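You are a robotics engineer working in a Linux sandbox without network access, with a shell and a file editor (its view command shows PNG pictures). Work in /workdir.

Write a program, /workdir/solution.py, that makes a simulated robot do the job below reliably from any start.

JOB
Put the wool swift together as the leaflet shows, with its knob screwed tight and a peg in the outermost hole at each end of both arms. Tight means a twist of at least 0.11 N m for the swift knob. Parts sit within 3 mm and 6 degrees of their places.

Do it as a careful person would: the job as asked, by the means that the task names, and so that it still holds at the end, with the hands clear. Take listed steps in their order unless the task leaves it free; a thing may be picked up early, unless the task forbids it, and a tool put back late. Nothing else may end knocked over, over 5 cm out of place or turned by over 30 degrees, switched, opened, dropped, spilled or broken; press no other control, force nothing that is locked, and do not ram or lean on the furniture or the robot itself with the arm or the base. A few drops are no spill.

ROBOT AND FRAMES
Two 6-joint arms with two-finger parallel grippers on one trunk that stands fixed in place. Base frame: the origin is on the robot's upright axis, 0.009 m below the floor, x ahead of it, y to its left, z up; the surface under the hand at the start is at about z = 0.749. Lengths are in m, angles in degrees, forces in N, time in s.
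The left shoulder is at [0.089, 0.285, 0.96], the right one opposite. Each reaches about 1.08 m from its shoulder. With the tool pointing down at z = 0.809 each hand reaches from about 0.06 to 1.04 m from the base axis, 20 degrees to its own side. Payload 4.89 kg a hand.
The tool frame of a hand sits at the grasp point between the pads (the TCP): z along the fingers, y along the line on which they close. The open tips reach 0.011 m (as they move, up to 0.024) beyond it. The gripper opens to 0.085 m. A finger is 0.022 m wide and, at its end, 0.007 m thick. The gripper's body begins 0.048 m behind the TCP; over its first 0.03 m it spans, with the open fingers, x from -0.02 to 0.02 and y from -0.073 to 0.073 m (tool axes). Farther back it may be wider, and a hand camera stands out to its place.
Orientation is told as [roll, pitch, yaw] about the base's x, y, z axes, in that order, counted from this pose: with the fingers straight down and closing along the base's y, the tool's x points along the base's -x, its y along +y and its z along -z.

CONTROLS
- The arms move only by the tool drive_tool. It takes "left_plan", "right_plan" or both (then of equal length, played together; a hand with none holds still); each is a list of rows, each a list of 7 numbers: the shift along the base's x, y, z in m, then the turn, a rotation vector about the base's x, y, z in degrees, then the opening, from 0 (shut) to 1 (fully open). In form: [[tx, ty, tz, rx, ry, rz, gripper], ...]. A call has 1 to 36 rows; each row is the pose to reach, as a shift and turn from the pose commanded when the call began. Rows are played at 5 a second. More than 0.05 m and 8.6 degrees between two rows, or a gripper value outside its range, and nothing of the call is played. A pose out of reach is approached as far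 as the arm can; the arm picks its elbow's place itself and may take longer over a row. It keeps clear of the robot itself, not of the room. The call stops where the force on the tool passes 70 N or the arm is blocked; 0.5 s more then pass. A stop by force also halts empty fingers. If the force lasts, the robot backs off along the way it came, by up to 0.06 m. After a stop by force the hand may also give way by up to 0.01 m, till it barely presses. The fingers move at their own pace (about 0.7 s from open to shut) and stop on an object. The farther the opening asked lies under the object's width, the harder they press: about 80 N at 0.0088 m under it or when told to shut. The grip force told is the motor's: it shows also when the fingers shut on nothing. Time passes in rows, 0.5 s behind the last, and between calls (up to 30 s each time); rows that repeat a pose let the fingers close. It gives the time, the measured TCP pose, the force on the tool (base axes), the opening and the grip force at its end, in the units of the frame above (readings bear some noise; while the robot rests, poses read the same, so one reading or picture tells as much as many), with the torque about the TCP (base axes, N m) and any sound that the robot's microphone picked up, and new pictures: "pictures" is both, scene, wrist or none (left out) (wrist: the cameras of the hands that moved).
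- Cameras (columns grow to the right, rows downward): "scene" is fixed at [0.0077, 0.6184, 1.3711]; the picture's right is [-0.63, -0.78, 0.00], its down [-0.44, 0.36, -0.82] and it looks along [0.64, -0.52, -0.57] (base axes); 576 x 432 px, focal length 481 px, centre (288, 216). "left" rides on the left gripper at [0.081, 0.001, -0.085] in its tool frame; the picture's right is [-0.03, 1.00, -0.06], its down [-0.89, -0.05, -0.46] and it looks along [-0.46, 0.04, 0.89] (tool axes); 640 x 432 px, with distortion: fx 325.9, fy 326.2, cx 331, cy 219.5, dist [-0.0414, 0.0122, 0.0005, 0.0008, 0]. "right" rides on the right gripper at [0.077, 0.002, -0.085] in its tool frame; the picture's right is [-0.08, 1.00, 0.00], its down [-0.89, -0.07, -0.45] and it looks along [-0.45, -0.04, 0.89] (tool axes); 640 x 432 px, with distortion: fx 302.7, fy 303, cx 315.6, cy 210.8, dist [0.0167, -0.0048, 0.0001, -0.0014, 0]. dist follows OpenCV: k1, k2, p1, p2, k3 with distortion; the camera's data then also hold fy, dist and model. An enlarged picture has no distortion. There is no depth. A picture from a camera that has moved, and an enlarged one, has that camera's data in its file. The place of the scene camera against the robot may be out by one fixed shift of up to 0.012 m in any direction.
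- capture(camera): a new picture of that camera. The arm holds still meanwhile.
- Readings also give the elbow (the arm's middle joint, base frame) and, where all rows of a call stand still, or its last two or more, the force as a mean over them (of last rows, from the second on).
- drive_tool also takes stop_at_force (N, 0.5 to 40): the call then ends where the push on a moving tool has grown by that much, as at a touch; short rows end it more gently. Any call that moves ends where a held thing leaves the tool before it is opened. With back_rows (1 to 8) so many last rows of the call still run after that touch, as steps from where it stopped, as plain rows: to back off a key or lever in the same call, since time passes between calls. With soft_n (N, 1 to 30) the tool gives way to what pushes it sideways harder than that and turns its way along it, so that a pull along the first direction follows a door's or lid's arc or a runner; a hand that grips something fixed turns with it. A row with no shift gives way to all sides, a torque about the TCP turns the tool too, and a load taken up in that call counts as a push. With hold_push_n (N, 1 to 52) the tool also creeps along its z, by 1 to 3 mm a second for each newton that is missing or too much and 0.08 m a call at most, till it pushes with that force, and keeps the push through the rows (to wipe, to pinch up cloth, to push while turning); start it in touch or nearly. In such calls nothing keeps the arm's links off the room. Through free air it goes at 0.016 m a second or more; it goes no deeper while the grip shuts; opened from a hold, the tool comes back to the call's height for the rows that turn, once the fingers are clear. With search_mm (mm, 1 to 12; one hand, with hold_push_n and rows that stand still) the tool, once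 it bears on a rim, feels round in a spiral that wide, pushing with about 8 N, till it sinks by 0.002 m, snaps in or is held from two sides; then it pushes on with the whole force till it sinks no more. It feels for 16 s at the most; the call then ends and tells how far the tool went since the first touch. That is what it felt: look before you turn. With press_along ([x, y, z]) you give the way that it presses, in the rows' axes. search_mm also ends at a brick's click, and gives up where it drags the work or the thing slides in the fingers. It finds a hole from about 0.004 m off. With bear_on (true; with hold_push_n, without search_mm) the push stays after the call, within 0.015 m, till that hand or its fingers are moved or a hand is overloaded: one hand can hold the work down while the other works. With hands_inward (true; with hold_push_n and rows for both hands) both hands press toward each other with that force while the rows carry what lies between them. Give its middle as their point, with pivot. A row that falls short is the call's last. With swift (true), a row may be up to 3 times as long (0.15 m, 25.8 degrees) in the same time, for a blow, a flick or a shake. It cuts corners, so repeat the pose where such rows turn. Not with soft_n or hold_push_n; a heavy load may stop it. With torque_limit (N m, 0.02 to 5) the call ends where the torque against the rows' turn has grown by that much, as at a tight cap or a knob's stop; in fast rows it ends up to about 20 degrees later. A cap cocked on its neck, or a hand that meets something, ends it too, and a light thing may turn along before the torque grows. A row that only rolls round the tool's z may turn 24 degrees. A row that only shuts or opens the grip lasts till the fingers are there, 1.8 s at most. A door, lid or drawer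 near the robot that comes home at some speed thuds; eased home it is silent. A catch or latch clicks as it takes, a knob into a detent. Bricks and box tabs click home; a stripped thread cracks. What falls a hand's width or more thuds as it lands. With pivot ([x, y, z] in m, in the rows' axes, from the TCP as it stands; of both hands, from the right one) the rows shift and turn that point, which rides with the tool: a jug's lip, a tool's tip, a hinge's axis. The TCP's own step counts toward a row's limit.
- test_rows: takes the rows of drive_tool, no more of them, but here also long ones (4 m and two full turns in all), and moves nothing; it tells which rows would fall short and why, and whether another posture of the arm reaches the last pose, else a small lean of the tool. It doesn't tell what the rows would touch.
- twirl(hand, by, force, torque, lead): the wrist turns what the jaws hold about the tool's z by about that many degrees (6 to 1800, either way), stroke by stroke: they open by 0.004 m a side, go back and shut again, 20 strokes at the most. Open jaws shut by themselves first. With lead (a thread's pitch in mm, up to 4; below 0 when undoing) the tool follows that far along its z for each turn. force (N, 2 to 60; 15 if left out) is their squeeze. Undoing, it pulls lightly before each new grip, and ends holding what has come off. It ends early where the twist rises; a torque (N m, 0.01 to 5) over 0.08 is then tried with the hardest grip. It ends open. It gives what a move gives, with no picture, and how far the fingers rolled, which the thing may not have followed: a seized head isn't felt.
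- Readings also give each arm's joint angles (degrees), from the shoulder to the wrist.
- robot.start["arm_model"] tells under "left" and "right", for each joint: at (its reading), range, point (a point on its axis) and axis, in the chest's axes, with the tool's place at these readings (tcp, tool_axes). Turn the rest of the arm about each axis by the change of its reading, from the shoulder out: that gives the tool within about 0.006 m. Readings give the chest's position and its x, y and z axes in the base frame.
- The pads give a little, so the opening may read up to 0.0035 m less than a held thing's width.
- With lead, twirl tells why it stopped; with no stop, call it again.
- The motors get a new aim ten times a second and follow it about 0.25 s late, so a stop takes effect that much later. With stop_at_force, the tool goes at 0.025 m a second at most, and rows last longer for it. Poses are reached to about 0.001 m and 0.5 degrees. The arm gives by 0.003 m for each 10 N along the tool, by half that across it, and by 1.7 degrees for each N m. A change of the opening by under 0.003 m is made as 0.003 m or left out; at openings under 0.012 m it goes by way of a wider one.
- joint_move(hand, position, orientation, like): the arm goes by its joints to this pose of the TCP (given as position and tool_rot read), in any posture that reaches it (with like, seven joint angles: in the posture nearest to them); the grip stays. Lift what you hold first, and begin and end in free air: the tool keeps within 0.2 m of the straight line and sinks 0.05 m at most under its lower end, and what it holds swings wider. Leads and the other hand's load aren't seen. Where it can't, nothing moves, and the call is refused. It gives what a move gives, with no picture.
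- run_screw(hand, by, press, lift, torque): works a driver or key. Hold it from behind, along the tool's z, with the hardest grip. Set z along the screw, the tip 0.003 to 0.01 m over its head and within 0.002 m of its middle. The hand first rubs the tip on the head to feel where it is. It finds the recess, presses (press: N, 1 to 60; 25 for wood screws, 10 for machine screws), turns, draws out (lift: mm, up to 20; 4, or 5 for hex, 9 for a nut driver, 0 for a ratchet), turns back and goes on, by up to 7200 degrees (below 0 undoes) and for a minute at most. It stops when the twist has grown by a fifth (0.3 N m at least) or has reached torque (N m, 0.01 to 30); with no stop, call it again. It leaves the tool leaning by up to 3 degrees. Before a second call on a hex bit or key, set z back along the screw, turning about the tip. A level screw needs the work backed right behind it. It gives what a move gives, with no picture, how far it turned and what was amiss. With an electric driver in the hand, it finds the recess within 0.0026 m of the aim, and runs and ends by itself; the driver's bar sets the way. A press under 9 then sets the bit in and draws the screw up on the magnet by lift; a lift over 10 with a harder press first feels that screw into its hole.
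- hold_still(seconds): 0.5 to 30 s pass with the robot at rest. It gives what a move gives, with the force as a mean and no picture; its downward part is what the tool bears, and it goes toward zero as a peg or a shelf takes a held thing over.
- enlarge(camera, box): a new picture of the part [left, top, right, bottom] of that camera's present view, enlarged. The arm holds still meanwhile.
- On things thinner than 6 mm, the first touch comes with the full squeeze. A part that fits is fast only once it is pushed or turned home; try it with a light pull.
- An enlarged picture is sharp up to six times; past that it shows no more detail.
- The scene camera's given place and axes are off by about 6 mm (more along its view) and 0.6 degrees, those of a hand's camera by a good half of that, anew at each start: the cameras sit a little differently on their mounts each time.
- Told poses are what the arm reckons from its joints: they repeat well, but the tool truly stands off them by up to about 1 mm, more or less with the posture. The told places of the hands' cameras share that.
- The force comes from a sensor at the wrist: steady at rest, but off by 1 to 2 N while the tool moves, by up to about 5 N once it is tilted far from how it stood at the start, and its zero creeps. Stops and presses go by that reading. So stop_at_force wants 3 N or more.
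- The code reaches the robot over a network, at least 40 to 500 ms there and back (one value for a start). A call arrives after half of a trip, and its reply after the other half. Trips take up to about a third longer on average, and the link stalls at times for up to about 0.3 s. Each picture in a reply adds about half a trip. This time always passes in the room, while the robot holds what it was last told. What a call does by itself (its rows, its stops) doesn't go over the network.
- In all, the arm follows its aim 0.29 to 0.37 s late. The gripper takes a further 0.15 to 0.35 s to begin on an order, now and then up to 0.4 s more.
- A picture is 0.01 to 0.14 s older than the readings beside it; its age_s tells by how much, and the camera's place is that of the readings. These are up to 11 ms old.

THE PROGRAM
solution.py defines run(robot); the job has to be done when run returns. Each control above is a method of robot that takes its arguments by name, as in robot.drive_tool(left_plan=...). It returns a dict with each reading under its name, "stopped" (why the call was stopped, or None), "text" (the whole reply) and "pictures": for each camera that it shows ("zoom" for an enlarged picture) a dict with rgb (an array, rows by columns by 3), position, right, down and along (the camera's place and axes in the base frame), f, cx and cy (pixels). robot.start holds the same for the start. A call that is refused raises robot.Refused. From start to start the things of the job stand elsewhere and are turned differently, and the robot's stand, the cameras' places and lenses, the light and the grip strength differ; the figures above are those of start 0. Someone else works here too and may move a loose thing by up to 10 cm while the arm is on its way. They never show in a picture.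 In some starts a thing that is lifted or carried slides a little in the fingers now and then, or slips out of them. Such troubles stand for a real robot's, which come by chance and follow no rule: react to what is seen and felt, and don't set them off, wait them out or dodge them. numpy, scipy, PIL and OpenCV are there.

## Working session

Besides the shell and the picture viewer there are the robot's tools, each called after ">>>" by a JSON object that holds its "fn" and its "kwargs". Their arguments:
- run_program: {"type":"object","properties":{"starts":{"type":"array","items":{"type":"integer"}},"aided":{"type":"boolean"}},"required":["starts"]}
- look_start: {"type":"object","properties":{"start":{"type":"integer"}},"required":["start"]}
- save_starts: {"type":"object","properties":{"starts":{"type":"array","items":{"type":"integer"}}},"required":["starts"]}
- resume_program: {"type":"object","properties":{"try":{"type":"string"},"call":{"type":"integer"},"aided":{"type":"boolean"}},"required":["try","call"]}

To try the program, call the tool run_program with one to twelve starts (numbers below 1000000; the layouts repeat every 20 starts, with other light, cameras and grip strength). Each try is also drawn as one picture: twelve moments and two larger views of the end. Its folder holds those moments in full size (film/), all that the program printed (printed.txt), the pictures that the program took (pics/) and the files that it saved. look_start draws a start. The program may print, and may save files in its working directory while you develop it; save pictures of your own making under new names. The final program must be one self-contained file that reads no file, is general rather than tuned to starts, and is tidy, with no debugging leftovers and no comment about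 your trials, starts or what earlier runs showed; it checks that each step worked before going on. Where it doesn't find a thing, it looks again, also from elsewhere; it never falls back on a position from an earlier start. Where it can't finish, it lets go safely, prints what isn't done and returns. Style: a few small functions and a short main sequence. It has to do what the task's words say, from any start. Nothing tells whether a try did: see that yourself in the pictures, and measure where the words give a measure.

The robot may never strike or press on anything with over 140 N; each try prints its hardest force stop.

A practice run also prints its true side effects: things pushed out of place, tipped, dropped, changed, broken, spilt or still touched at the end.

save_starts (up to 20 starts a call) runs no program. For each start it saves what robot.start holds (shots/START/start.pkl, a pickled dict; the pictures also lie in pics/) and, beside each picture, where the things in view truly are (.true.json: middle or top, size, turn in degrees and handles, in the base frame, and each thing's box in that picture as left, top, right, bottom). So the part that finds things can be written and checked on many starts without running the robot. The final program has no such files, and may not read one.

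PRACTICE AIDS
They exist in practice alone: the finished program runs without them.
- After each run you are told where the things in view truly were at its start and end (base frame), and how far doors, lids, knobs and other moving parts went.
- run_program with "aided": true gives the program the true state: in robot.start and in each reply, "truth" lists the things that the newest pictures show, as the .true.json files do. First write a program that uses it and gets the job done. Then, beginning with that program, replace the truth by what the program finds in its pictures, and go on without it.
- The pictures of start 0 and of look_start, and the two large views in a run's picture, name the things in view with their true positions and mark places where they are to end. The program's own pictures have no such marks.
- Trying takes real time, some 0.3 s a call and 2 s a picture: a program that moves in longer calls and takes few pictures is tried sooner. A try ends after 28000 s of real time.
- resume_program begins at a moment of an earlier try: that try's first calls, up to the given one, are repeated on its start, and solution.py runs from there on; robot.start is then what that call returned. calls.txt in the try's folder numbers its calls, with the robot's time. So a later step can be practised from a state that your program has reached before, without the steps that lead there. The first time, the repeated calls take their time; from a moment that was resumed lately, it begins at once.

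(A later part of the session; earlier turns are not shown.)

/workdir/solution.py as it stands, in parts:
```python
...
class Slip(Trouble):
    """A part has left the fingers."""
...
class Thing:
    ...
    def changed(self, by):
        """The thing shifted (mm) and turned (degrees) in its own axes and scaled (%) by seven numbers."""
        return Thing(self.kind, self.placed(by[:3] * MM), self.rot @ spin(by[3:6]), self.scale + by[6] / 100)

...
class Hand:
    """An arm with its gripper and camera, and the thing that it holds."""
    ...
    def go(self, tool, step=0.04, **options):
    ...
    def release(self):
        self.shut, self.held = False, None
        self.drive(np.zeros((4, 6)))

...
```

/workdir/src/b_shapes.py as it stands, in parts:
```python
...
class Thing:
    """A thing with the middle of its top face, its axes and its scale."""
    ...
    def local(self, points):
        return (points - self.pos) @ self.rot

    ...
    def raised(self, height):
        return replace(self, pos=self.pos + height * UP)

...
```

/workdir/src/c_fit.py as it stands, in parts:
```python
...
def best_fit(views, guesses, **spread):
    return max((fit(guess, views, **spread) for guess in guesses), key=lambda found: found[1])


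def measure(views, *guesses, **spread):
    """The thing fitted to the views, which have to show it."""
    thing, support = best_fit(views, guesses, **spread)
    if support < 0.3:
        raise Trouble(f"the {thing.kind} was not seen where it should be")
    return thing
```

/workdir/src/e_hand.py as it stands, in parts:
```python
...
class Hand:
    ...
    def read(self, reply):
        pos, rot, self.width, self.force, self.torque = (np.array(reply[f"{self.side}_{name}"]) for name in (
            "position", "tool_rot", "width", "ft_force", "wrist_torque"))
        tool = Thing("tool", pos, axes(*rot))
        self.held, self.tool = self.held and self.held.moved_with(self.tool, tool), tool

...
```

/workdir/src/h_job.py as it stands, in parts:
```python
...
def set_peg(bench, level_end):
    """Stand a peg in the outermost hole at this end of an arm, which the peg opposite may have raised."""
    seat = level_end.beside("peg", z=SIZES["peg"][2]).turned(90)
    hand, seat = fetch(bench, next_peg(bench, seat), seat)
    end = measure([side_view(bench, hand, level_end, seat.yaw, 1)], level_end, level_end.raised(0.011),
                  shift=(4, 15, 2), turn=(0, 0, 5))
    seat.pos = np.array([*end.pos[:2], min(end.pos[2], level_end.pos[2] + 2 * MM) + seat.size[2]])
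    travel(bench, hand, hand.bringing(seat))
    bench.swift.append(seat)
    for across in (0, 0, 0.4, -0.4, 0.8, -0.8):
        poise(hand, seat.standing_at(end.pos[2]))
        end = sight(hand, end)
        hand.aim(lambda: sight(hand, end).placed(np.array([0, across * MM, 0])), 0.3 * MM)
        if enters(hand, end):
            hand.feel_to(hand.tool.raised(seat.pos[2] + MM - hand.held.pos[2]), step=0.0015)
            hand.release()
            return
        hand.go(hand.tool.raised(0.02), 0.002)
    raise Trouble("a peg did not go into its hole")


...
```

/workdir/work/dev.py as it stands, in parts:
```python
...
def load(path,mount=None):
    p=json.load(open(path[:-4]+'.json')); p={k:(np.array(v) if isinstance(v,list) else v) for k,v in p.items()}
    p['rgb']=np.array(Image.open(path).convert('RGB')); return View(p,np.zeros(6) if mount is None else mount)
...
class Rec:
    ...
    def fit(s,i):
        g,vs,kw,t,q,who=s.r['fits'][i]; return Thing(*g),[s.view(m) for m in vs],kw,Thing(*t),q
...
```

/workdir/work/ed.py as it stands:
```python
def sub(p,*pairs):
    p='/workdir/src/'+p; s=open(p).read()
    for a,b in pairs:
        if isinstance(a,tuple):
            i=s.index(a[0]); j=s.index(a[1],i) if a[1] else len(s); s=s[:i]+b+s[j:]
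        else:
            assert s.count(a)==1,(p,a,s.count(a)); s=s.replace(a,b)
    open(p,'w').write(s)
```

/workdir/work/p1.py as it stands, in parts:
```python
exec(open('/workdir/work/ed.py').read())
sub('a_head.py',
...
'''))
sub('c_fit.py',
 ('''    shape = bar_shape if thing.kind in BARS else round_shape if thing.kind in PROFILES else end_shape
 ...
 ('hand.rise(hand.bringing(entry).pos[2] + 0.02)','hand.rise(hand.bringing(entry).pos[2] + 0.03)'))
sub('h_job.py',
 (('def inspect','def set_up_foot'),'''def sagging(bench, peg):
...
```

```bash
cd /workdir && cat > work/t22.py <<'E'
exec(open('/workdir/work/dev.py').read())
for run in sorted(glob.glob('/workdir/runs/033*')):
    R=Rec(run); r=R.r; zs=[]
    for i,(g,vs,kw,t,q,who) in enumerate(r['fits']):
        if g[0]=='arm end' and kw['shift'][1]>10:
            G,V,_,T,_=R.fit(i); e,eq=best_fit(V[1:],[G,G.raised(.011)],shift=(4,15,2),turn=(0,0,5)); zs=[]; cur=e
            if q<0.3: print(run[-4:],i,'side q%.2f'%eq,G.local(e.pos)*1000)
        if g[0]=='arm end' and kw['shift'][0]==1.5:
            G,V,_,T,_=R.fit(i); f,fq=fit(cur,V,(1.5,2,1),(0,0,0.5)); 
            if not zs: cur=f
            zs.append((f.pos[2]-e.pos[2])*1000)
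        if who=='enters': print(run[-4:],i,'side q%.2f'%eq,'sight dz %5.2f +- %.2f q%.2f'%(np.mean(zs),np.std(zs),fq), np.round(zs,1) if np.std(zs)>0.15 else '',end=' | ' if i%2 else '\n')
E
python work/t22.py
```

```text
rt46 103 side q0.98 sight dz  0.09 +- 0.06 q0.85  | rt46 119 side q0.98 sight dz  0.17 +- 0.04 q0.88  | rt46 153 side q1.00 sight dz  0.04 +- 0.05 q0.89  | 5008 115 side q1.00 sight dz  0.03 +- 0.01 q0.85  | 5008 131 side q1.00 sight dz  0.15 +- 0.06 q0.84  | 5008 145 side q1.00 sight dz -0.00 +- 0.03 q0.84  | 5008 161 side q1.00 sight dz -0.13 +- 0.02 q0.84  | 5017 103 side q1.00 sight dz  0.26 +- 0.04 q0.86  | 5017 117 side q1.00 sight dz  0.18 +- 0.09 q0.81  | 5017 127 side q1.00 sight dz  0.08 +- 0.05 q0.82  | 5017 139 side q1.00 sight dz  0.03 +- 0.04 q0.79  | 5024 101 side q0.99 sight dz  0.19 +- 0.02 q0.78  | 5024 115 side q1.00 sight dz  0.52 +- 0.11 q0.78  | 5024 131 side q1.00 sight dz  0.25 +- 0.04 q0.78  | 5024 134 side q0.94 [-0.3592 -3.6126 11.5032]
5024 146 side q0.46 [-8.2352 -8.2265 11.2573]
5024 156 side q0.42 [-8.4583 -8.1329 11.4334]
5024 166 side q0.44 [-8.3752 -8.4293 11.465 ]
5024 176 side q0.40 [-8.322  -8.1716 11.308 ]
5024 186 side q0.44 [-8.4984 -8.2781 11.4144]
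5036 117 side q1.00 sight dz  0.43 +- 0.06 q0.84  | 5036 131 side q1.00 sight dz  0.61 +- 0.10 q0.88  | 5036 149 side q1.00 sight dz  0.38 +- 0.09 q0.84  | 5036 163 side q1.00 sight dz  0.05 +- 0.04 q0.82  | 5036 183 side q0.22 [-5.5449 45.1314 -0.1655]
5036 191 side q0.17 [-5.6575 45.1119 -0.2257]
5036 199 side q0.23 [-5.7235 44.8476 -0.1734]
5036 207 side q0.19 [-5.528  44.9867 -0.1965]
5050 101 side q0.99 sight dz  0.34 +- 0.06 q0.84  | 5050 119 side q1.00 sight dz  0.34 +- 0.07 q0.77  | 5050 129 side q0.96 sight dz -0.03 +- 0.01 q0.76  | 5050 157 side q1.00 sight dz  0.17 +- 0.05 q0.81  | 5067 120 side q1.00 sight dz  0.11 +- 0.02 q0.90 
5067 134 side q0.92 sight dz  0.39 +- 0.10 q0.84 
5067 160 side q1.00 sight dz  0.41 +- 0.05 q0.83 
5067 176 side q1.00 sight dz  0.48 +- 0.10 q0.84 
5068 115 side q1.00 sight dz  0.41 +- 0.11 q0.83  | 5068 133 side q0.95 sight dz -0.16 +- 0.12 q0.86  | 5068 143 side q0.99 sight dz  0.12 +- 0.02 q0.81  | 5068 155 side q0.89 sight dz -0.31 +- 0.06 q0.81  | 5074 96 side q1.00 sight dz  0.30 +- 0.03 q0.82 
5074 128 side q1.00 sight dz  0.52 +- 0.06 q0.83 
5074 148 side q0.98 sight dz  0.12 +- 0.06 q0.83 
5074 159 side q0.98 sight dz  0.12 +- 0.04 q0.83  | 5074 182 side q0.98 sight dz  0.13 +- 0.07 q0.82 
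5074 198 side q1.00 sight dz  0.09 +- 0.05 q0.83 
5090 97 side q1.00 sight dz  0.05 +- 0.02 q0.85  | 5090 115 side q1.00 sight dz  0.37 +- 0.06 q0.81  | 5090 125 side q1.00 sight dz  0.05 +- 0.01 q0.82  | 5090 139 side q1.00 sight dz -0.08 +- 0.04 q0.84  | 5099 104 side q0.98 sight dz  0.30 +- 0.04 q0.82 
5099 116 side q0.99 sight dz  0.08 +- 0.03 q0.82 
5099 132 side q1.00 sight dz -0.01 +- 0.02 q0.80 
5099 142 side q0.98 sight dz  0.19 +- 0.04 q0.84 
```

```bash
cd /workdir && python - <<'E'
exec(open('/workdir/work/ed.py').read())
sub('c_fit.py',('def measure(views, *guesses, **spread)','def measure(views, *guesses, least=0.3, **spread)'),('    if support < 0.3:\n        raise','    if support < least:\n        raise'))
sub('h_job.py',('                  shift=(4, 15, 2), turn=(0, 0, 5))','                  least=0.6, shift=(4, 15, 2), turn=(0, 0, 5))'))
E
cat build.sh; cat > work/drop_hook.py <<'E'
_rise = Hand.rise
def _dropping_rise(self, z):
    if self.held and self.held.kind in _drops and traceback.extract_stack()[-2].name == "travel" and self.held.rot[2, 2] > 0.9:
        _drops.remove(self.held.kind); kind = self.held.kind; rng = np.random.default_rng(int(self.tool.pos[0] * 1e4))
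        self.go(self.tool.changed(np.array([*rng.normal(size=2), rng.uniform(50, 110), 0, 0, 0, 0])), 0.025)
        self.release(); print("(dropped %s)" % kind)
        raise Slip(f"the {kind} slipped out of the fingers")
    _rise(self, z)
Hand.rise = _dropping_rise
E
sh build.sh; (cat work/drop_hook.py; echo '_drops = ["peg"]') >> solution.py
```

```text
cd /workdir; cat src/[a-y]_*.py src/z_debug.py > solution.py; python -c "import ast;ast.parse(open('solution.py').read())"; wc -l solution.py
1293 solution.py
```

>>> {"fn": "run_program", "kwargs": {"starts": [5024,5036,5058,46,5074,5001,5002,5003,5005,5009,5011,5012], "aided": true}}

```text
start 5024: the program ran to its end; ended at 1920 s after 982 calls; force stops 0; side effects: none; picture: runs/036_start5024/film.png
truly, at the start (base frame, m): 
truly, at the end (base frame, m): swift spindle foot middle [0.57, 0.008, 0.782], turned -40.0 degrees; swift cross foot middle [0.57, 0.008, 0.745], turned 50.0 degrees; swift spacer middle [0.57, 0.008, 0.772], turned -77.0 degrees; swift arm middle [0.57, 0.008, 0.803], turned -175.0 degrees; swift arm middle [0.57, 0.007, 0.803], turned 94.0 degrees; swift washer middle [0.571, 0.007, 0.814], turned 37.0 degrees; swift peg middle [0.716, -0.153, 0.798], turned 159.0 degrees; swift peg middle [0.685, -0.193, 0.798], turned 5.0 degrees; swift peg middle [0.584, -0.188, 0.844], turned -7.0 degrees; swift peg middle [0.622, -0.274, 0.798], turned -141.0 degrees; swift knob middle [0.57, 0.008, 0.829], turned -18.0 degrees; swift peg block middle [0.669, -0.213, 0.746], turned -128.0 degrees; washer rest middle [0.797, 0.355, 0.745], turned -77.0 degrees
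Trouble: the knob was not seen where it should be.
497 sound thud
(dropped peg)
Trouble: the peg slipped out of the fingers.
Trouble: a peg did not go into its hole.
Trouble: the arm end was not seen where it should be.
Trouble: the arm end was not seen where it should be.
Trouble: the arm end was not seen where it should be.
Trouble: the arm end was not seen where it should be.
Trouble: the arm end was not seen where it should be.
Not done:
- set all four pegs
calls 982 real 1858 s cpu 96

start 5036: the program ran to its end; ended at 2359 s after 1239 calls; force stops 0; side effects: none; picture: runs/036_start5036/film.png
truly, at the start (base frame, m): 
truly, at the end (base frame, m): swift spindle foot middle [0.671, -0.143, 0.794], turned 39.0 degrees; swift cross foot middle [0.671, -0.143, 0.758], turned -51.0 degrees; swift spacer middle [0.671, -0.143, 0.785], turned 134.0 degrees; swift arm middle [0.67, -0.143, 0.815], turned 89.0 degrees; swift arm middle [0.67, -0.144, 0.815], turned 180.0 degrees; swift washer middle [0.67, -0.143, 0.826], turned 75.0 degrees; swift peg middle [0.831, -0.145, 0.863], turned -110.0 degrees; swift peg middle [0.848, -0.256, 0.756], turned -3.0 degrees; swift peg middle [0.51, -0.086, 0.756], turned 28.0 degrees; swift peg middle [0.593, -0.269, 0.756], turned -27.0 degrees; swift knob middle [0.671, -0.143, 0.841], turned 132.0 degrees; swift peg block middle [0.735, -0.465, 0.76], turned -99.0 degrees; washer rest middle [0.76, 0.15, 0.759], turned -123.0 degrees; wool swift leaflet middle [0.986, -0.249, 0.872], turned -98.0 degrees
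410 sound thud
(dropped peg)
Trouble: the peg slipped out of the fingers.
Trouble: the arm end was not seen where it should be.
Trouble: the right hand met something on its way down.
Trouble: the peg was not seen where it should be.
Trouble: the arm end was not seen where it should be.
Trouble: the arm end was not seen where it should be.
Trouble: the arm end was not seen where it should be.
Trouble: the arm end was not seen where it should be.
Not done:
- set all four pegs
calls 1239 real 2282 s cpu 124

start 5058: the program ran to its end; ended at 1109 s after 573 calls; force stops 0; side effects: none; picture: runs/036_start5058/film.png
truly, at the start (base frame, m): 
truly, at the end (base frame, m): swift spindle foot middle [0.609, -0.064, 0.796], turned -33.0 degrees; swift cross foot middle [0.609, -0.063, 0.758], turned -123.0 degrees; swift spacer middle [0.61, -0.064, 0.787], turned -45.0 degrees; swift arm middle [0.609, -0.063, 0.819], turned -168.0 degrees; swift arm middle [0.61, -0.063, 0.818], turned 102.0 degrees; swift washer middle [0.805, 0.341, 0.763], turned -27.0 degrees; swift peg middle [0.784, -0.211, 0.814], turned -31.0 degrees; swift peg middle [0.79, -0.264, 0.814], turned 133.0 degrees; swift peg middle [0.796, -0.317, 0.814], turned 115.0 degrees; swift peg middle [0.802, -0.371, 0.814], turned -63.0 degrees; swift knob middle [0.528, -0.256, 0.759], turned -92.0 degrees; washer rest middle [0.831, 0.402, 0.758], turned -111.0 degrees
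330 sound thud
Trouble: the washer slipped out of the fingers.
Trouble: no washer was seen.
Trouble: no washer was seen.
Trouble: no washer was seen.
Trouble: no washer was seen.
Trouble: no washer was seen.
Trouble: no washer was seen.
Trouble: no washer was seen.
Not done:
- fit the washer
- fit the knob
- tighten the knob
- set all four pegs
calls 573 real 852 s cpu 62

start 46: the program ran to its end; ended at 1416 s after 699 calls; force stops 0; side effects: none; picture: runs/036_start46/film.png
truly, at the start (base frame, m): 
truly, at the end (base frame, m): swift spindle foot middle [0.633, -0.014, 0.79], turned -132.0 degrees; swift cross foot middle [0.633, -0.014, 0.753], turned 139.0 degrees; swift spacer middle [0.634, -0.014, 0.781], turned 97.0 degrees; swift arm middle [0.634, -0.014, 0.811], turned 95.0 degrees; swift arm middle [0.634, -0.014, 0.811], turned -175.0 degrees; swift washer middle [0.633, -0.014, 0.821], turned 60.0 degrees; swift peg middle [0.826, 0.003, 0.859], turned -9.0 degrees; swift peg middle [0.441, -0.032, 0.859], turned -69.0 degrees; swift peg middle [0.652, -0.207, 0.859], turned 142.0 degrees; swift peg middle [0.616, 0.178, 0.859], turned 173.0 degrees; swift knob middle [0.633, -0.014, 0.837], turned 49.0 degrees; washer rest middle [0.851, 0.446, 0.754], turned -77.0 degrees
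Trouble: the spacer slipped out of the fingers.
(dropped peg)
Trouble: the peg slipped out of the fingers.
calls 699 real 1406 s cpu 54

start 5074: the program ran to its end; ended at 1372 s after 578 calls; force stops 0; side effects: none; picture: runs/036_start5074/film.png
truly, at the start (base frame, m): 
truly, at the end (base frame, m): swift spindle foot middle [0.635, -0.002, 0.775], turned -83.0 degrees; swift cross foot middle [0.635, -0.002, 0.741], turned 8.0 degrees; swift spacer middle [0.636, -0.002, 0.766], turned -91.0 degrees; swift arm middle [0.636, -0.002, 0.795], turned -38.0 degrees; swift arm middle [0.635, -0.002, 0.794], turned 53.0 degrees; swift washer middle [0.635, -0.002, 0.804], turned 61.0 degrees; swift peg middle [0.745, 0.141, 0.839], turned -173.0 degrees; swift peg middle [0.526, -0.145, 0.839], turned -175.0 degrees; swift peg middle [0.778, -0.112, 0.84], turned -68.0 degrees; swift peg middle [0.493, 0.108, 0.84], turned 7.0 degrees; swift knob middle [0.635, -0.002, 0.819], turned 79.0 degrees; washer rest middle [0.696, 0.393, 0.741], turned -51.0 degrees; swift peg block middle [0.753, -0.239, 0.742], turned -80.0 degrees
(dropped peg)
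Trouble: the peg slipped out of the fingers.
calls 578 real 1355 s cpu 47

start 5001: the program ran to its end; ended at 1791 s after 972 calls; force stops 0; side effects: none; picture: runs/036_start5001/film.png
truly, at the start (base frame, m): 
truly, at the end (base frame, m): swift spindle foot middle [0.605, -0.233, 0.795], turned 131.0 degrees; swift cross foot middle [0.605, -0.233, 0.756], turned -138.0 degrees; swift spacer middle [0.606, -0.233, 0.785], turned 21.0 degrees; swift arm middle [0.605, -0.233, 0.817], turned 177.0 degrees; swift arm middle [0.605, -0.233, 0.817], turned 87.0 degrees; swift washer middle [0.606, -0.233, 0.828], turned 78.0 degrees; swift peg middle [0.728, -0.043, 0.765], turned -70.0 degrees; swift peg middle [0.616, -0.029, 0.868], turned -78.0 degrees; swift peg middle [0.595, -0.436, 0.868], turned -118.0 degrees; swift peg middle [0.809, -0.245, 0.868], turned 28.0 degrees; swift knob middle [0.605, -0.233, 0.844], turned -78.0 degrees; swift peg block middle [0.805, -0.1, 0.758], turned -84.0 degrees; washer rest middle [0.713, 0.467, 0.757], turned -109.0 degrees
Trouble: the spindle foot slipped out of the fingers.
280 sound thud
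Trouble: the washer slipped out of the fingers.
533 sound thud
(dropped peg)
Trouble: the peg slipped out of the fingers.
534 sound thud
Trouble: the left hand met something on its way down.
Trouble: the left hand met something on its way down.
Trouble: the left hand met something on its way down.
Trouble: the left hand met something on its way down.
Trouble: the left hand met something on its way down.
Not done:
- set all four pegs
calls 972 real 1654 s cpu 102

start 5002: the program ran to its end; ended at 1894 s after 882 calls; force stops 0; side effects: sw peg1 on the floor; sw peg2 on the floor; picture: runs/036_start5002/film.png
truly, at the start (base frame, m): 
truly, at the end (base frame, m): swift spindle foot middle [0.686, -0.143, 0.797], turned 123.0 degrees; swift cross foot middle [0.686, -0.143, 0.758], turned 33.0 degrees; swift spacer middle [0.686, -0.143, 0.787], turned 53.0 degrees; swift arm middle [0.686, -0.143, 0.819], turned 163.0 degrees; swift arm middle [0.686, -0.143, 0.819], turned 72.0 degrees; swift washer middle [0.686, -0.143, 0.83], turned -14.0 degrees; swift peg middle [0.996, -0.187, 0.756], turned -147.0 degrees; swift peg middle [0.79, -0.011, 0.016], turned -119.0 degrees; swift peg middle [0.976, -0.267, 0.756], turned 59.0 degrees; swift knob middle [0.686, -0.143, 0.847], turned 43.0 degrees
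205 sound thud
Trouble: the lower arm slipped out of the fingers.
Trouble: the upper arm slipped out of the fingers.
Trouble: the upper arm slipped out of the fingers.
(dropped peg)
Trouble: the peg slipped out of the fingers.
667 sound thud
668 sound thud, thud, thud, thud
Trouble: the fingers did not close on the fallen peg.
Trouble: the fingers did not close on the fallen peg.
Trouble: the fingers did not close on the fallen peg.
Trouble: the fingers did not close on the fallen peg.
Not done:
- set all four pegs
calls 882 real 1728 s cpu 85

start 5003: the program ran to its end; ended at 1261 s after 571 calls; force stops 0; side effects: none; picture: runs/036_start5003/film.png
truly, at the start (base frame, m): 
truly, at the end (base frame, m): swift spindle foot middle [0.612, -0.2, 0.79], turned 78.0 degrees; swift cross foot middle [0.612, -0.2, 0.754], turned 168.0 degrees; swift spacer middle [0.612, -0.199, 0.781], turned 153.0 degrees; swift arm middle [0.612, -0.2, 0.811], turned 123.0 degrees; swift arm middle [0.612, -0.2, 0.811], turned -147.0 degrees; swift washer middle [0.612, -0.2, 0.821], turned 69.0 degrees; swift peg middle [0.452, -0.303, 0.858], turned -106.0 degrees; swift peg middle [0.715, -0.36, 0.858], turned -163.0 degrees; swift peg middle [0.509, -0.04, 0.858], turned -173.0 degrees; swift peg middle [0.771, -0.097, 0.858], turned -133.0 degrees; swift knob middle [0.612, -0.2, 0.836], turned 58.0 degrees; washer rest middle [0.716, 0.362, 0.754], turned -101.0 degrees; swift peg block middle [0.813, -0.259, 0.755], turned -95.0 degrees
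(dropped peg)
Trouble: the peg slipped out of the fingers.
calls 571 real 1284 s cpu 47

start 5005: the program ran to its end; ended at 1258 s after 655 calls; force stops 0; side effects: none; picture: runs/036_start5005/film.png
truly, at the start (base frame, m): 
truly, at the end (base frame, m): swift spindle foot middle [0.593, -0.119, 0.777], turned -175.0 degrees; swift cross foot middle [0.593, -0.119, 0.744], turned -84.0 degrees; swift spacer middle [0.593, -0.118, 0.769], turned 119.0 degrees; swift arm middle [0.593, -0.118, 0.797], turned -130.0 degrees; swift arm middle [0.593, -0.118, 0.796], turned -39.0 degrees; swift washer middle [0.593, -0.119, 0.806], turned 60.0 degrees; swift peg middle [0.73, -0.23, 0.841], turned 93.0 degrees; swift peg middle [0.456, -0.006, 0.841], turned 136.0 degrees; swift peg middle [0.706, 0.019, 0.841], turned 117.0 degrees; swift peg middle [0.48, -0.254, 0.841], turned -158.0 degrees; swift knob middle [0.593, -0.119, 0.82], turned -90.0 degrees; washer rest middle [0.853, 0.154, 0.744], turned -97.0 degrees; swift peg block middle [0.817, -0.374, 0.745], turned -97.0 degrees
Trouble: the cross foot was not seen where it should be.
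(dropped peg)
Trouble: the peg slipped out of the fingers.
calls 655 real 1208 s cpu 59

start 5009: the program ran to its end; ended at 1370 s after 696 calls; force stops 0; side effects: none; picture: runs/036_start5009/film.png
truly, at the start (base frame, m): 
truly, at the end (base frame, m): swift spindle foot middle [0.666, -0.135, 0.779], turned 163.0 degrees; swift cross foot middle [0.666, -0.135, 0.742], turned 73.0 degrees; swift spacer middle [0.666, -0.136, 0.77], turned -12.0 degrees; swift arm middle [0.666, -0.135, 0.801], turned -152.0 degrees; swift arm middle [0.666, -0.135, 0.801], turned -62.0 degrees; swift washer middle [0.666, -0.135, 0.812], turned -96.0 degrees; swift peg middle [0.492, -0.229, 0.85], turned -137.0 degrees; swift peg middle [0.76, -0.309, 0.85], turned 141.0 degrees; swift peg middle [0.573, 0.039, 0.85], turned 132.0 degrees; swift peg middle [0.841, -0.042, 0.85], turned -55.0 degrees; swift knob middle [0.666, -0.135, 0.827], turned -20.0 degrees; washer rest middle [0.792, 0.195, 0.742], turned -97.0 degrees; swift peg block middle [0.837, -0.407, 0.743], turned -116.0 degrees
(dropped peg)
Trouble: the peg slipped out of the fingers.
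Trouble: the right hand met something on its way down.
calls 696 real 1399 s cpu 59

start 5011: the program ran to its end; ended at 1455 s after 724 calls; force stops 0; side effects: none; picture: runs/036_start5011/film.png
truly, at the start (base frame, m): 
truly, at the end (base frame, m): swift spindle foot middle [0.657, -0.095, 0.796], turned -179.0 degrees; swift cross foot middle [0.657, -0.095, 0.758], turned 92.0 degrees; swift spacer middle [0.657, -0.095, 0.786], turned -139.0 degrees; swift arm middle [0.657, -0.095, 0.817], turned -129.0 degrees; swift arm middle [0.657, -0.095, 0.817], turned 142.0 degrees; swift washer middle [0.657, -0.095, 0.828], turned -87.0 degrees; swift peg middle [0.533, -0.248, 0.866], turned 125.0 degrees; swift peg middle [0.811, -0.217, 0.866], turned 80.0 degrees; swift peg middle [0.503, 0.028, 0.866], turned 161.0 degrees; swift peg middle [0.781, 0.058, 0.866], turned 130.0 degrees; swift knob middle [0.657, -0.095, 0.843], turned -16.0 degrees; swift peg block middle [0.722, -0.368, 0.76], turned -108.0 degrees; wool ball middle [0.943, -0.516, 0.776], turned -133.0 degrees; washer rest middle [0.761, 0.319, 0.759], turned -103.0 degrees; wool ball middle [0.894, -0.628, 0.776], turned -34.0 degrees
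(dropped peg)
Trouble: the peg slipped out of the fingers.
calls 724 real 1453 s cpu 61

start 5012: the program ran to its end; ended at 1963 s after 1039 calls; force stops 0; side effects: none; picture: runs/036_start5012/film.png
truly, at the start (base frame, m): 
truly, at the end (base frame, m): swift spindle foot middle [0.538, -0.221, 0.785], turned 126.0 degrees; swift cross foot middle [0.538, -0.22, 0.752], turned 36.0 degrees; swift spacer middle [0.538, -0.22, 0.777], turned -150.0 degrees; swift arm middle [0.538, -0.22, 0.804], turned -149.0 degrees; swift arm middle [0.538, -0.22, 0.805], turned 120.0 degrees; swift washer middle [0.538, -0.221, 0.815], turned 108.0 degrees; swift peg middle [0.639, -0.022, 0.75], turned -119.0 degrees; swift peg middle [0.699, -0.352, 0.75], turned 156.0 degrees; swift peg middle [0.629, -0.375, 0.84], turned -44.0 degrees; swift peg middle [0.619, -0.498, 0.759], turned 81.0 degrees; swift knob middle [0.538, -0.221, 0.828], turned -27.0 degrees; washer rest middle [0.764, 0.162, 0.752], turned -84.0 degrees; swift peg block middle [0.716, -0.494, 0.753], turned -134.0 degrees; wool swift leaflet middle [0.961, -0.178, 0.868], turned -94.0 degrees
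(dropped peg)
Trouble: the peg slipped out of the fingers.
Trouble: the right hand met something on its way down.
Trouble: the fallen peg was not seen where it should be.
Trouble: the right hand met something on its way down.
Trouble: the right hand met something on its way down.
Trouble: the right hand met something on its way down.
Trouble: the right hand met something on its way down.
Trouble: the right hand met something on its way down.
Not done:
- set all four pegs
calls 1039 real 1952 s cpu 111
```

```bash
cd /workdir && cat > work/pegs3.py <<'E'
exec(open('/workdir/work/dev.py').read())
for run in sorted(sum((glob.glob('/workdir/runs/%s*'%a) for a in sys.argv[1:]),[])):
    r=pickle.load(open(run+'/rec.pkl','rb')); line=''; n=0
    for i,(g,vs,kw,t,q,who) in enumerate(r['fits']):
        if g[0]=='arm end' and kw['shift'][1]>10:
            if '|' in line or 'SIGHT' in line: print(line)
            line='%s #%d q%.2f dz%4.1f'%(run[-4:],i,q,(t[1][2]-g[1][2])*1000); n=0
        if g[0]=='peg' and kw['shift'][0]==0.5: peg=Thing(*t); qp=q
        if g[0]=='arm end' and kw['shift'][0]==1.5:
            e=Thing(*t); qe=q; n+=1; cam=vs[0][0]
            if q<0.3: line+=' SIGHT#%d q%.2f'%(i,q)
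        if who=='enters':
            d=(peg.base-e.pos)@e.rot*1000; dz=(t[1][2]-g[1][2])*1000; dr=(np.array(vs[0][0]['position'])-cam['position'])@e.rot*1000
            line+=' | %sn%d q%.2f/%.2f (%5.2f %5.2f) drift(%4.1f %4.1f) -> %4.1f%s'%('LEAN ' if cam['along'][2]>-0.75 else '',n,qp,qe,*d[:2],*dr[:2],dz,' *#%d'%i if dz<-1.5 else ''); n=0
    if '|' in line: print(line)
E
python work/pegs3.py 036
```

```text
rt46 #114 q0.28 dz-0.6 | n8 q1.00/0.86 (-0.03 -0.07) drift( 0.5  0.3) ->  0.4
rt46 #139 q0.43 dz-0.7 | n5 q0.99/0.88 (-0.06 -0.02) drift( 0.0  0.1) ->  0.0
rt46 #158 q0.50 dz-0.8 | n8 q0.99/0.88 ( 0.03 -0.11) drift(-0.2 -0.1) -> -0.3
rt46 #183 q0.53 dz-0.8 | n6 q0.98/0.85 (-0.01  0.11) drift( 0.3 -0.0) ->  0.3
5001 #122 q0.55 dz-1.1 | n5 q1.00/0.88 ( 0.15  0.01) drift( 0.1  0.3) ->  0.0
5001 #141 q0.58 dz-1.4 | n7 q0.98/0.80 ( 0.10  0.10) drift( 0.2  0.2) -> -0.4
5001 #166 q0.70 dz-0.3 | LEAN n7 q0.97/0.98 ( 0.00 -0.10) drift(-0.1  0.1) -> -0.4
5002 #106 q0.43 dz-0.8 | n9 q1.00/0.86 ( 0.01  0.07) drift(-0.1  0.3) ->  0.3
5002 #133 q0.48 dz-0.8 | n7 q0.98/0.84 ( 0.18 -0.04) drift(-0.2  0.3) ->  0.1
5002 #156 q0.36 dz-0.8 | n4 q1.00/0.89 ( 0.12 -0.04) drift( 0.3 -0.3) ->  0.3
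5003 #92 q0.51 dz-0.9 | n8 q1.00/0.85 ( 0.19  0.08) drift( 0.2 -0.1) ->  0.2
5003 #117 q0.47 dz-0.7 | n8 q1.00/0.88 ( 0.09 -0.12) drift( 0.2 -0.2) ->  0.1
5003 #142 q0.28 dz-0.8 | n6 q1.00/0.85 (-0.09 -0.12) drift(-0.1 -0.1) ->  0.4
5003 #163 q0.43 dz-1.1 | n5 q0.99/0.86 ( 0.08 -0.07) drift( 0.2 -0.0) ->  0.2
5005 #99 q0.46 dz-0.8 | n6 q1.00/0.84 ( 0.08 -0.17) drift(-0.4 -0.2) ->  0.2
5005 #120 q0.52 dz-0.9 | n8 q1.00/0.84 ( 0.17  0.09) drift(-0.2  0.5) -> -1.1
5005 #145 q0.58 dz-1.1 | n20 q0.96/0.86 ( 0.21  0.01) drift(-0.1  0.1) ->  0.2
5005 #194 q0.61 dz-1.4 | n5 q0.98/0.86 (-0.06  0.02) drift( 0.5 -0.1) -> -0.1
5009 #105 q0.70 dz-1.1 | n5 q1.00/0.85 ( 0.07 -0.15) drift(-0.0 -0.2) -> -0.2
5009 #124 q0.50 dz-1.2 | n9 q0.95/0.83 ( 0.06  0.17) drift( 0.0 -0.1) -> -0.1
5009 #151 q0.42 dz-0.8 | n5 q0.99/0.79 (-0.13 -0.07) drift(-0.0 -0.1) ->  0.1
5009 #184 q0.64 dz-1.3 | LEAN n5 q0.93/0.90 ( 0.01  0.13) drift(-0.6  0.1) ->  0.3
5011 #97 q0.36 dz-0.8 | n9 q1.00/0.83 (-0.12 -0.07) drift(-0.1  0.2) ->  0.0
5011 #124 q0.47 dz-1.5 | n15 q1.00/0.84 ( 0.13  0.08) drift( 0.1  0.1) ->  0.7
5011 #163 q0.43 dz-0.8 | n4 q0.97/0.79 ( 0.01 -0.12) drift( 0.0  0.1) ->  0.5
5011 #181 q0.47 dz-1.2 | LEAN n4 q0.95/0.93 (-0.04  0.07) drift(-0.8  0.0) -> -4.5 *#194 | LEAN n16 q0.95/0.94 (-0.16 -0.17) drift(-0.3  0.0) -> -4.2 *#231 | LEAN n30 q0.93/0.97 ( 0.36  0.78) drift(-0.4  0.0) -> -4.2 *#296 | LEAN n9 q0.93/0.95 (-0.05 -0.25) drift(-0.1  0.3) ->  0.7
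5012 #103 q0.56 dz-1.2 | n4 q0.98/0.84 (-0.01  0.03) drift(-0.1 -0.1) ->  0.3
5012 #120 q0.56 dz-1.1 | n9 q1.00/0.86 ( 0.04  0.06) drift(-0.0  0.1) ->  1.2
5012 #147 q0.46 dz-0.6 | n4 q0.98/0.84 (-0.02  0.10) drift( 0.2 -0.1) ->  0.0
5024 #116 q0.44 dz-1.1 | n5 q0.96/0.80 (-0.05  0.12) drift(-0.4 -0.6) -> -0.4
5024 #135 q0.81 dz-1.8 | n10 q0.95/0.55 ( 0.12  0.03) drift( 0.3 -0.0) -> -8.7 *#160 | n6 q0.98/0.55 ( 0.03 -0.05) drift(-0.0 -0.3) -> -8.5 *#177 | n6 q0.97/0.57 ( 0.00  0.59) drift( 0.1 -0.0) -> -8.0 *#194 | n4 q0.97/0.41 (-0.00 -0.36) drift( 0.4 -0.2) -> -7.9 *#207 | n6 q0.97/0.56 (-0.11  0.94) drift( 0.3  0.1) -> -8.0 *#224 | n5 q0.98/0.55 (-0.13 -0.75) drift( 0.3 -0.1) -> -8.0 *#239
5036 #101 q0.66 dz-1.1 | n4 q0.99/0.83 ( 0.05 -0.08) drift(-0.2 -0.1) -> -1.1
5036 #118 q0.49 dz-0.8 | n6 q1.00/0.86 (-0.01  0.11) drift(-0.4 -0.4) -> -0.5
5036 #139 q0.49 dz-1.1 | n5 q1.00/0.84 ( 0.00  0.05) drift(-0.2  0.3) ->  0.4
5036 #184 q0.50 dz-0.5 | LEAN n30 q0.52/0.77 (-0.44 -1.61) drift( 0.1  0.1) -> -4.2 *#249 | LEAN n30 q0.88/0.83 (-0.13 -0.43) drift( 0.2 -0.0) -> -0.0
5036 #351 q0.49 dz 1.4 | LEAN n4 q0.96/0.84 (-0.07 -0.01) drift(-0.1 -0.0) ->  0.1
5036 #369 q0.62 dz 0.8 SIGHT#375 q0.11
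5074 #90 q0.59 dz-1.3 | n9 q0.96/0.80 (-0.06  0.04) drift( 0.1  0.2) -> -0.5
5074 #117 q0.47 dz-0.7 | n4 q0.94/0.82 (-0.05 -0.06) drift( 0.0  0.0) -> -0.2
5074 #134 q0.41 dz-0.5 | n8 q0.97/0.82 (-0.07  0.15) drift( 0.0  0.1) -> -0.1
5074 #159 q0.44 dz-0.6 | n8 q0.89/0.82 (-0.16 -0.07) drift(-0.1 -0.5) ->  1.1
```

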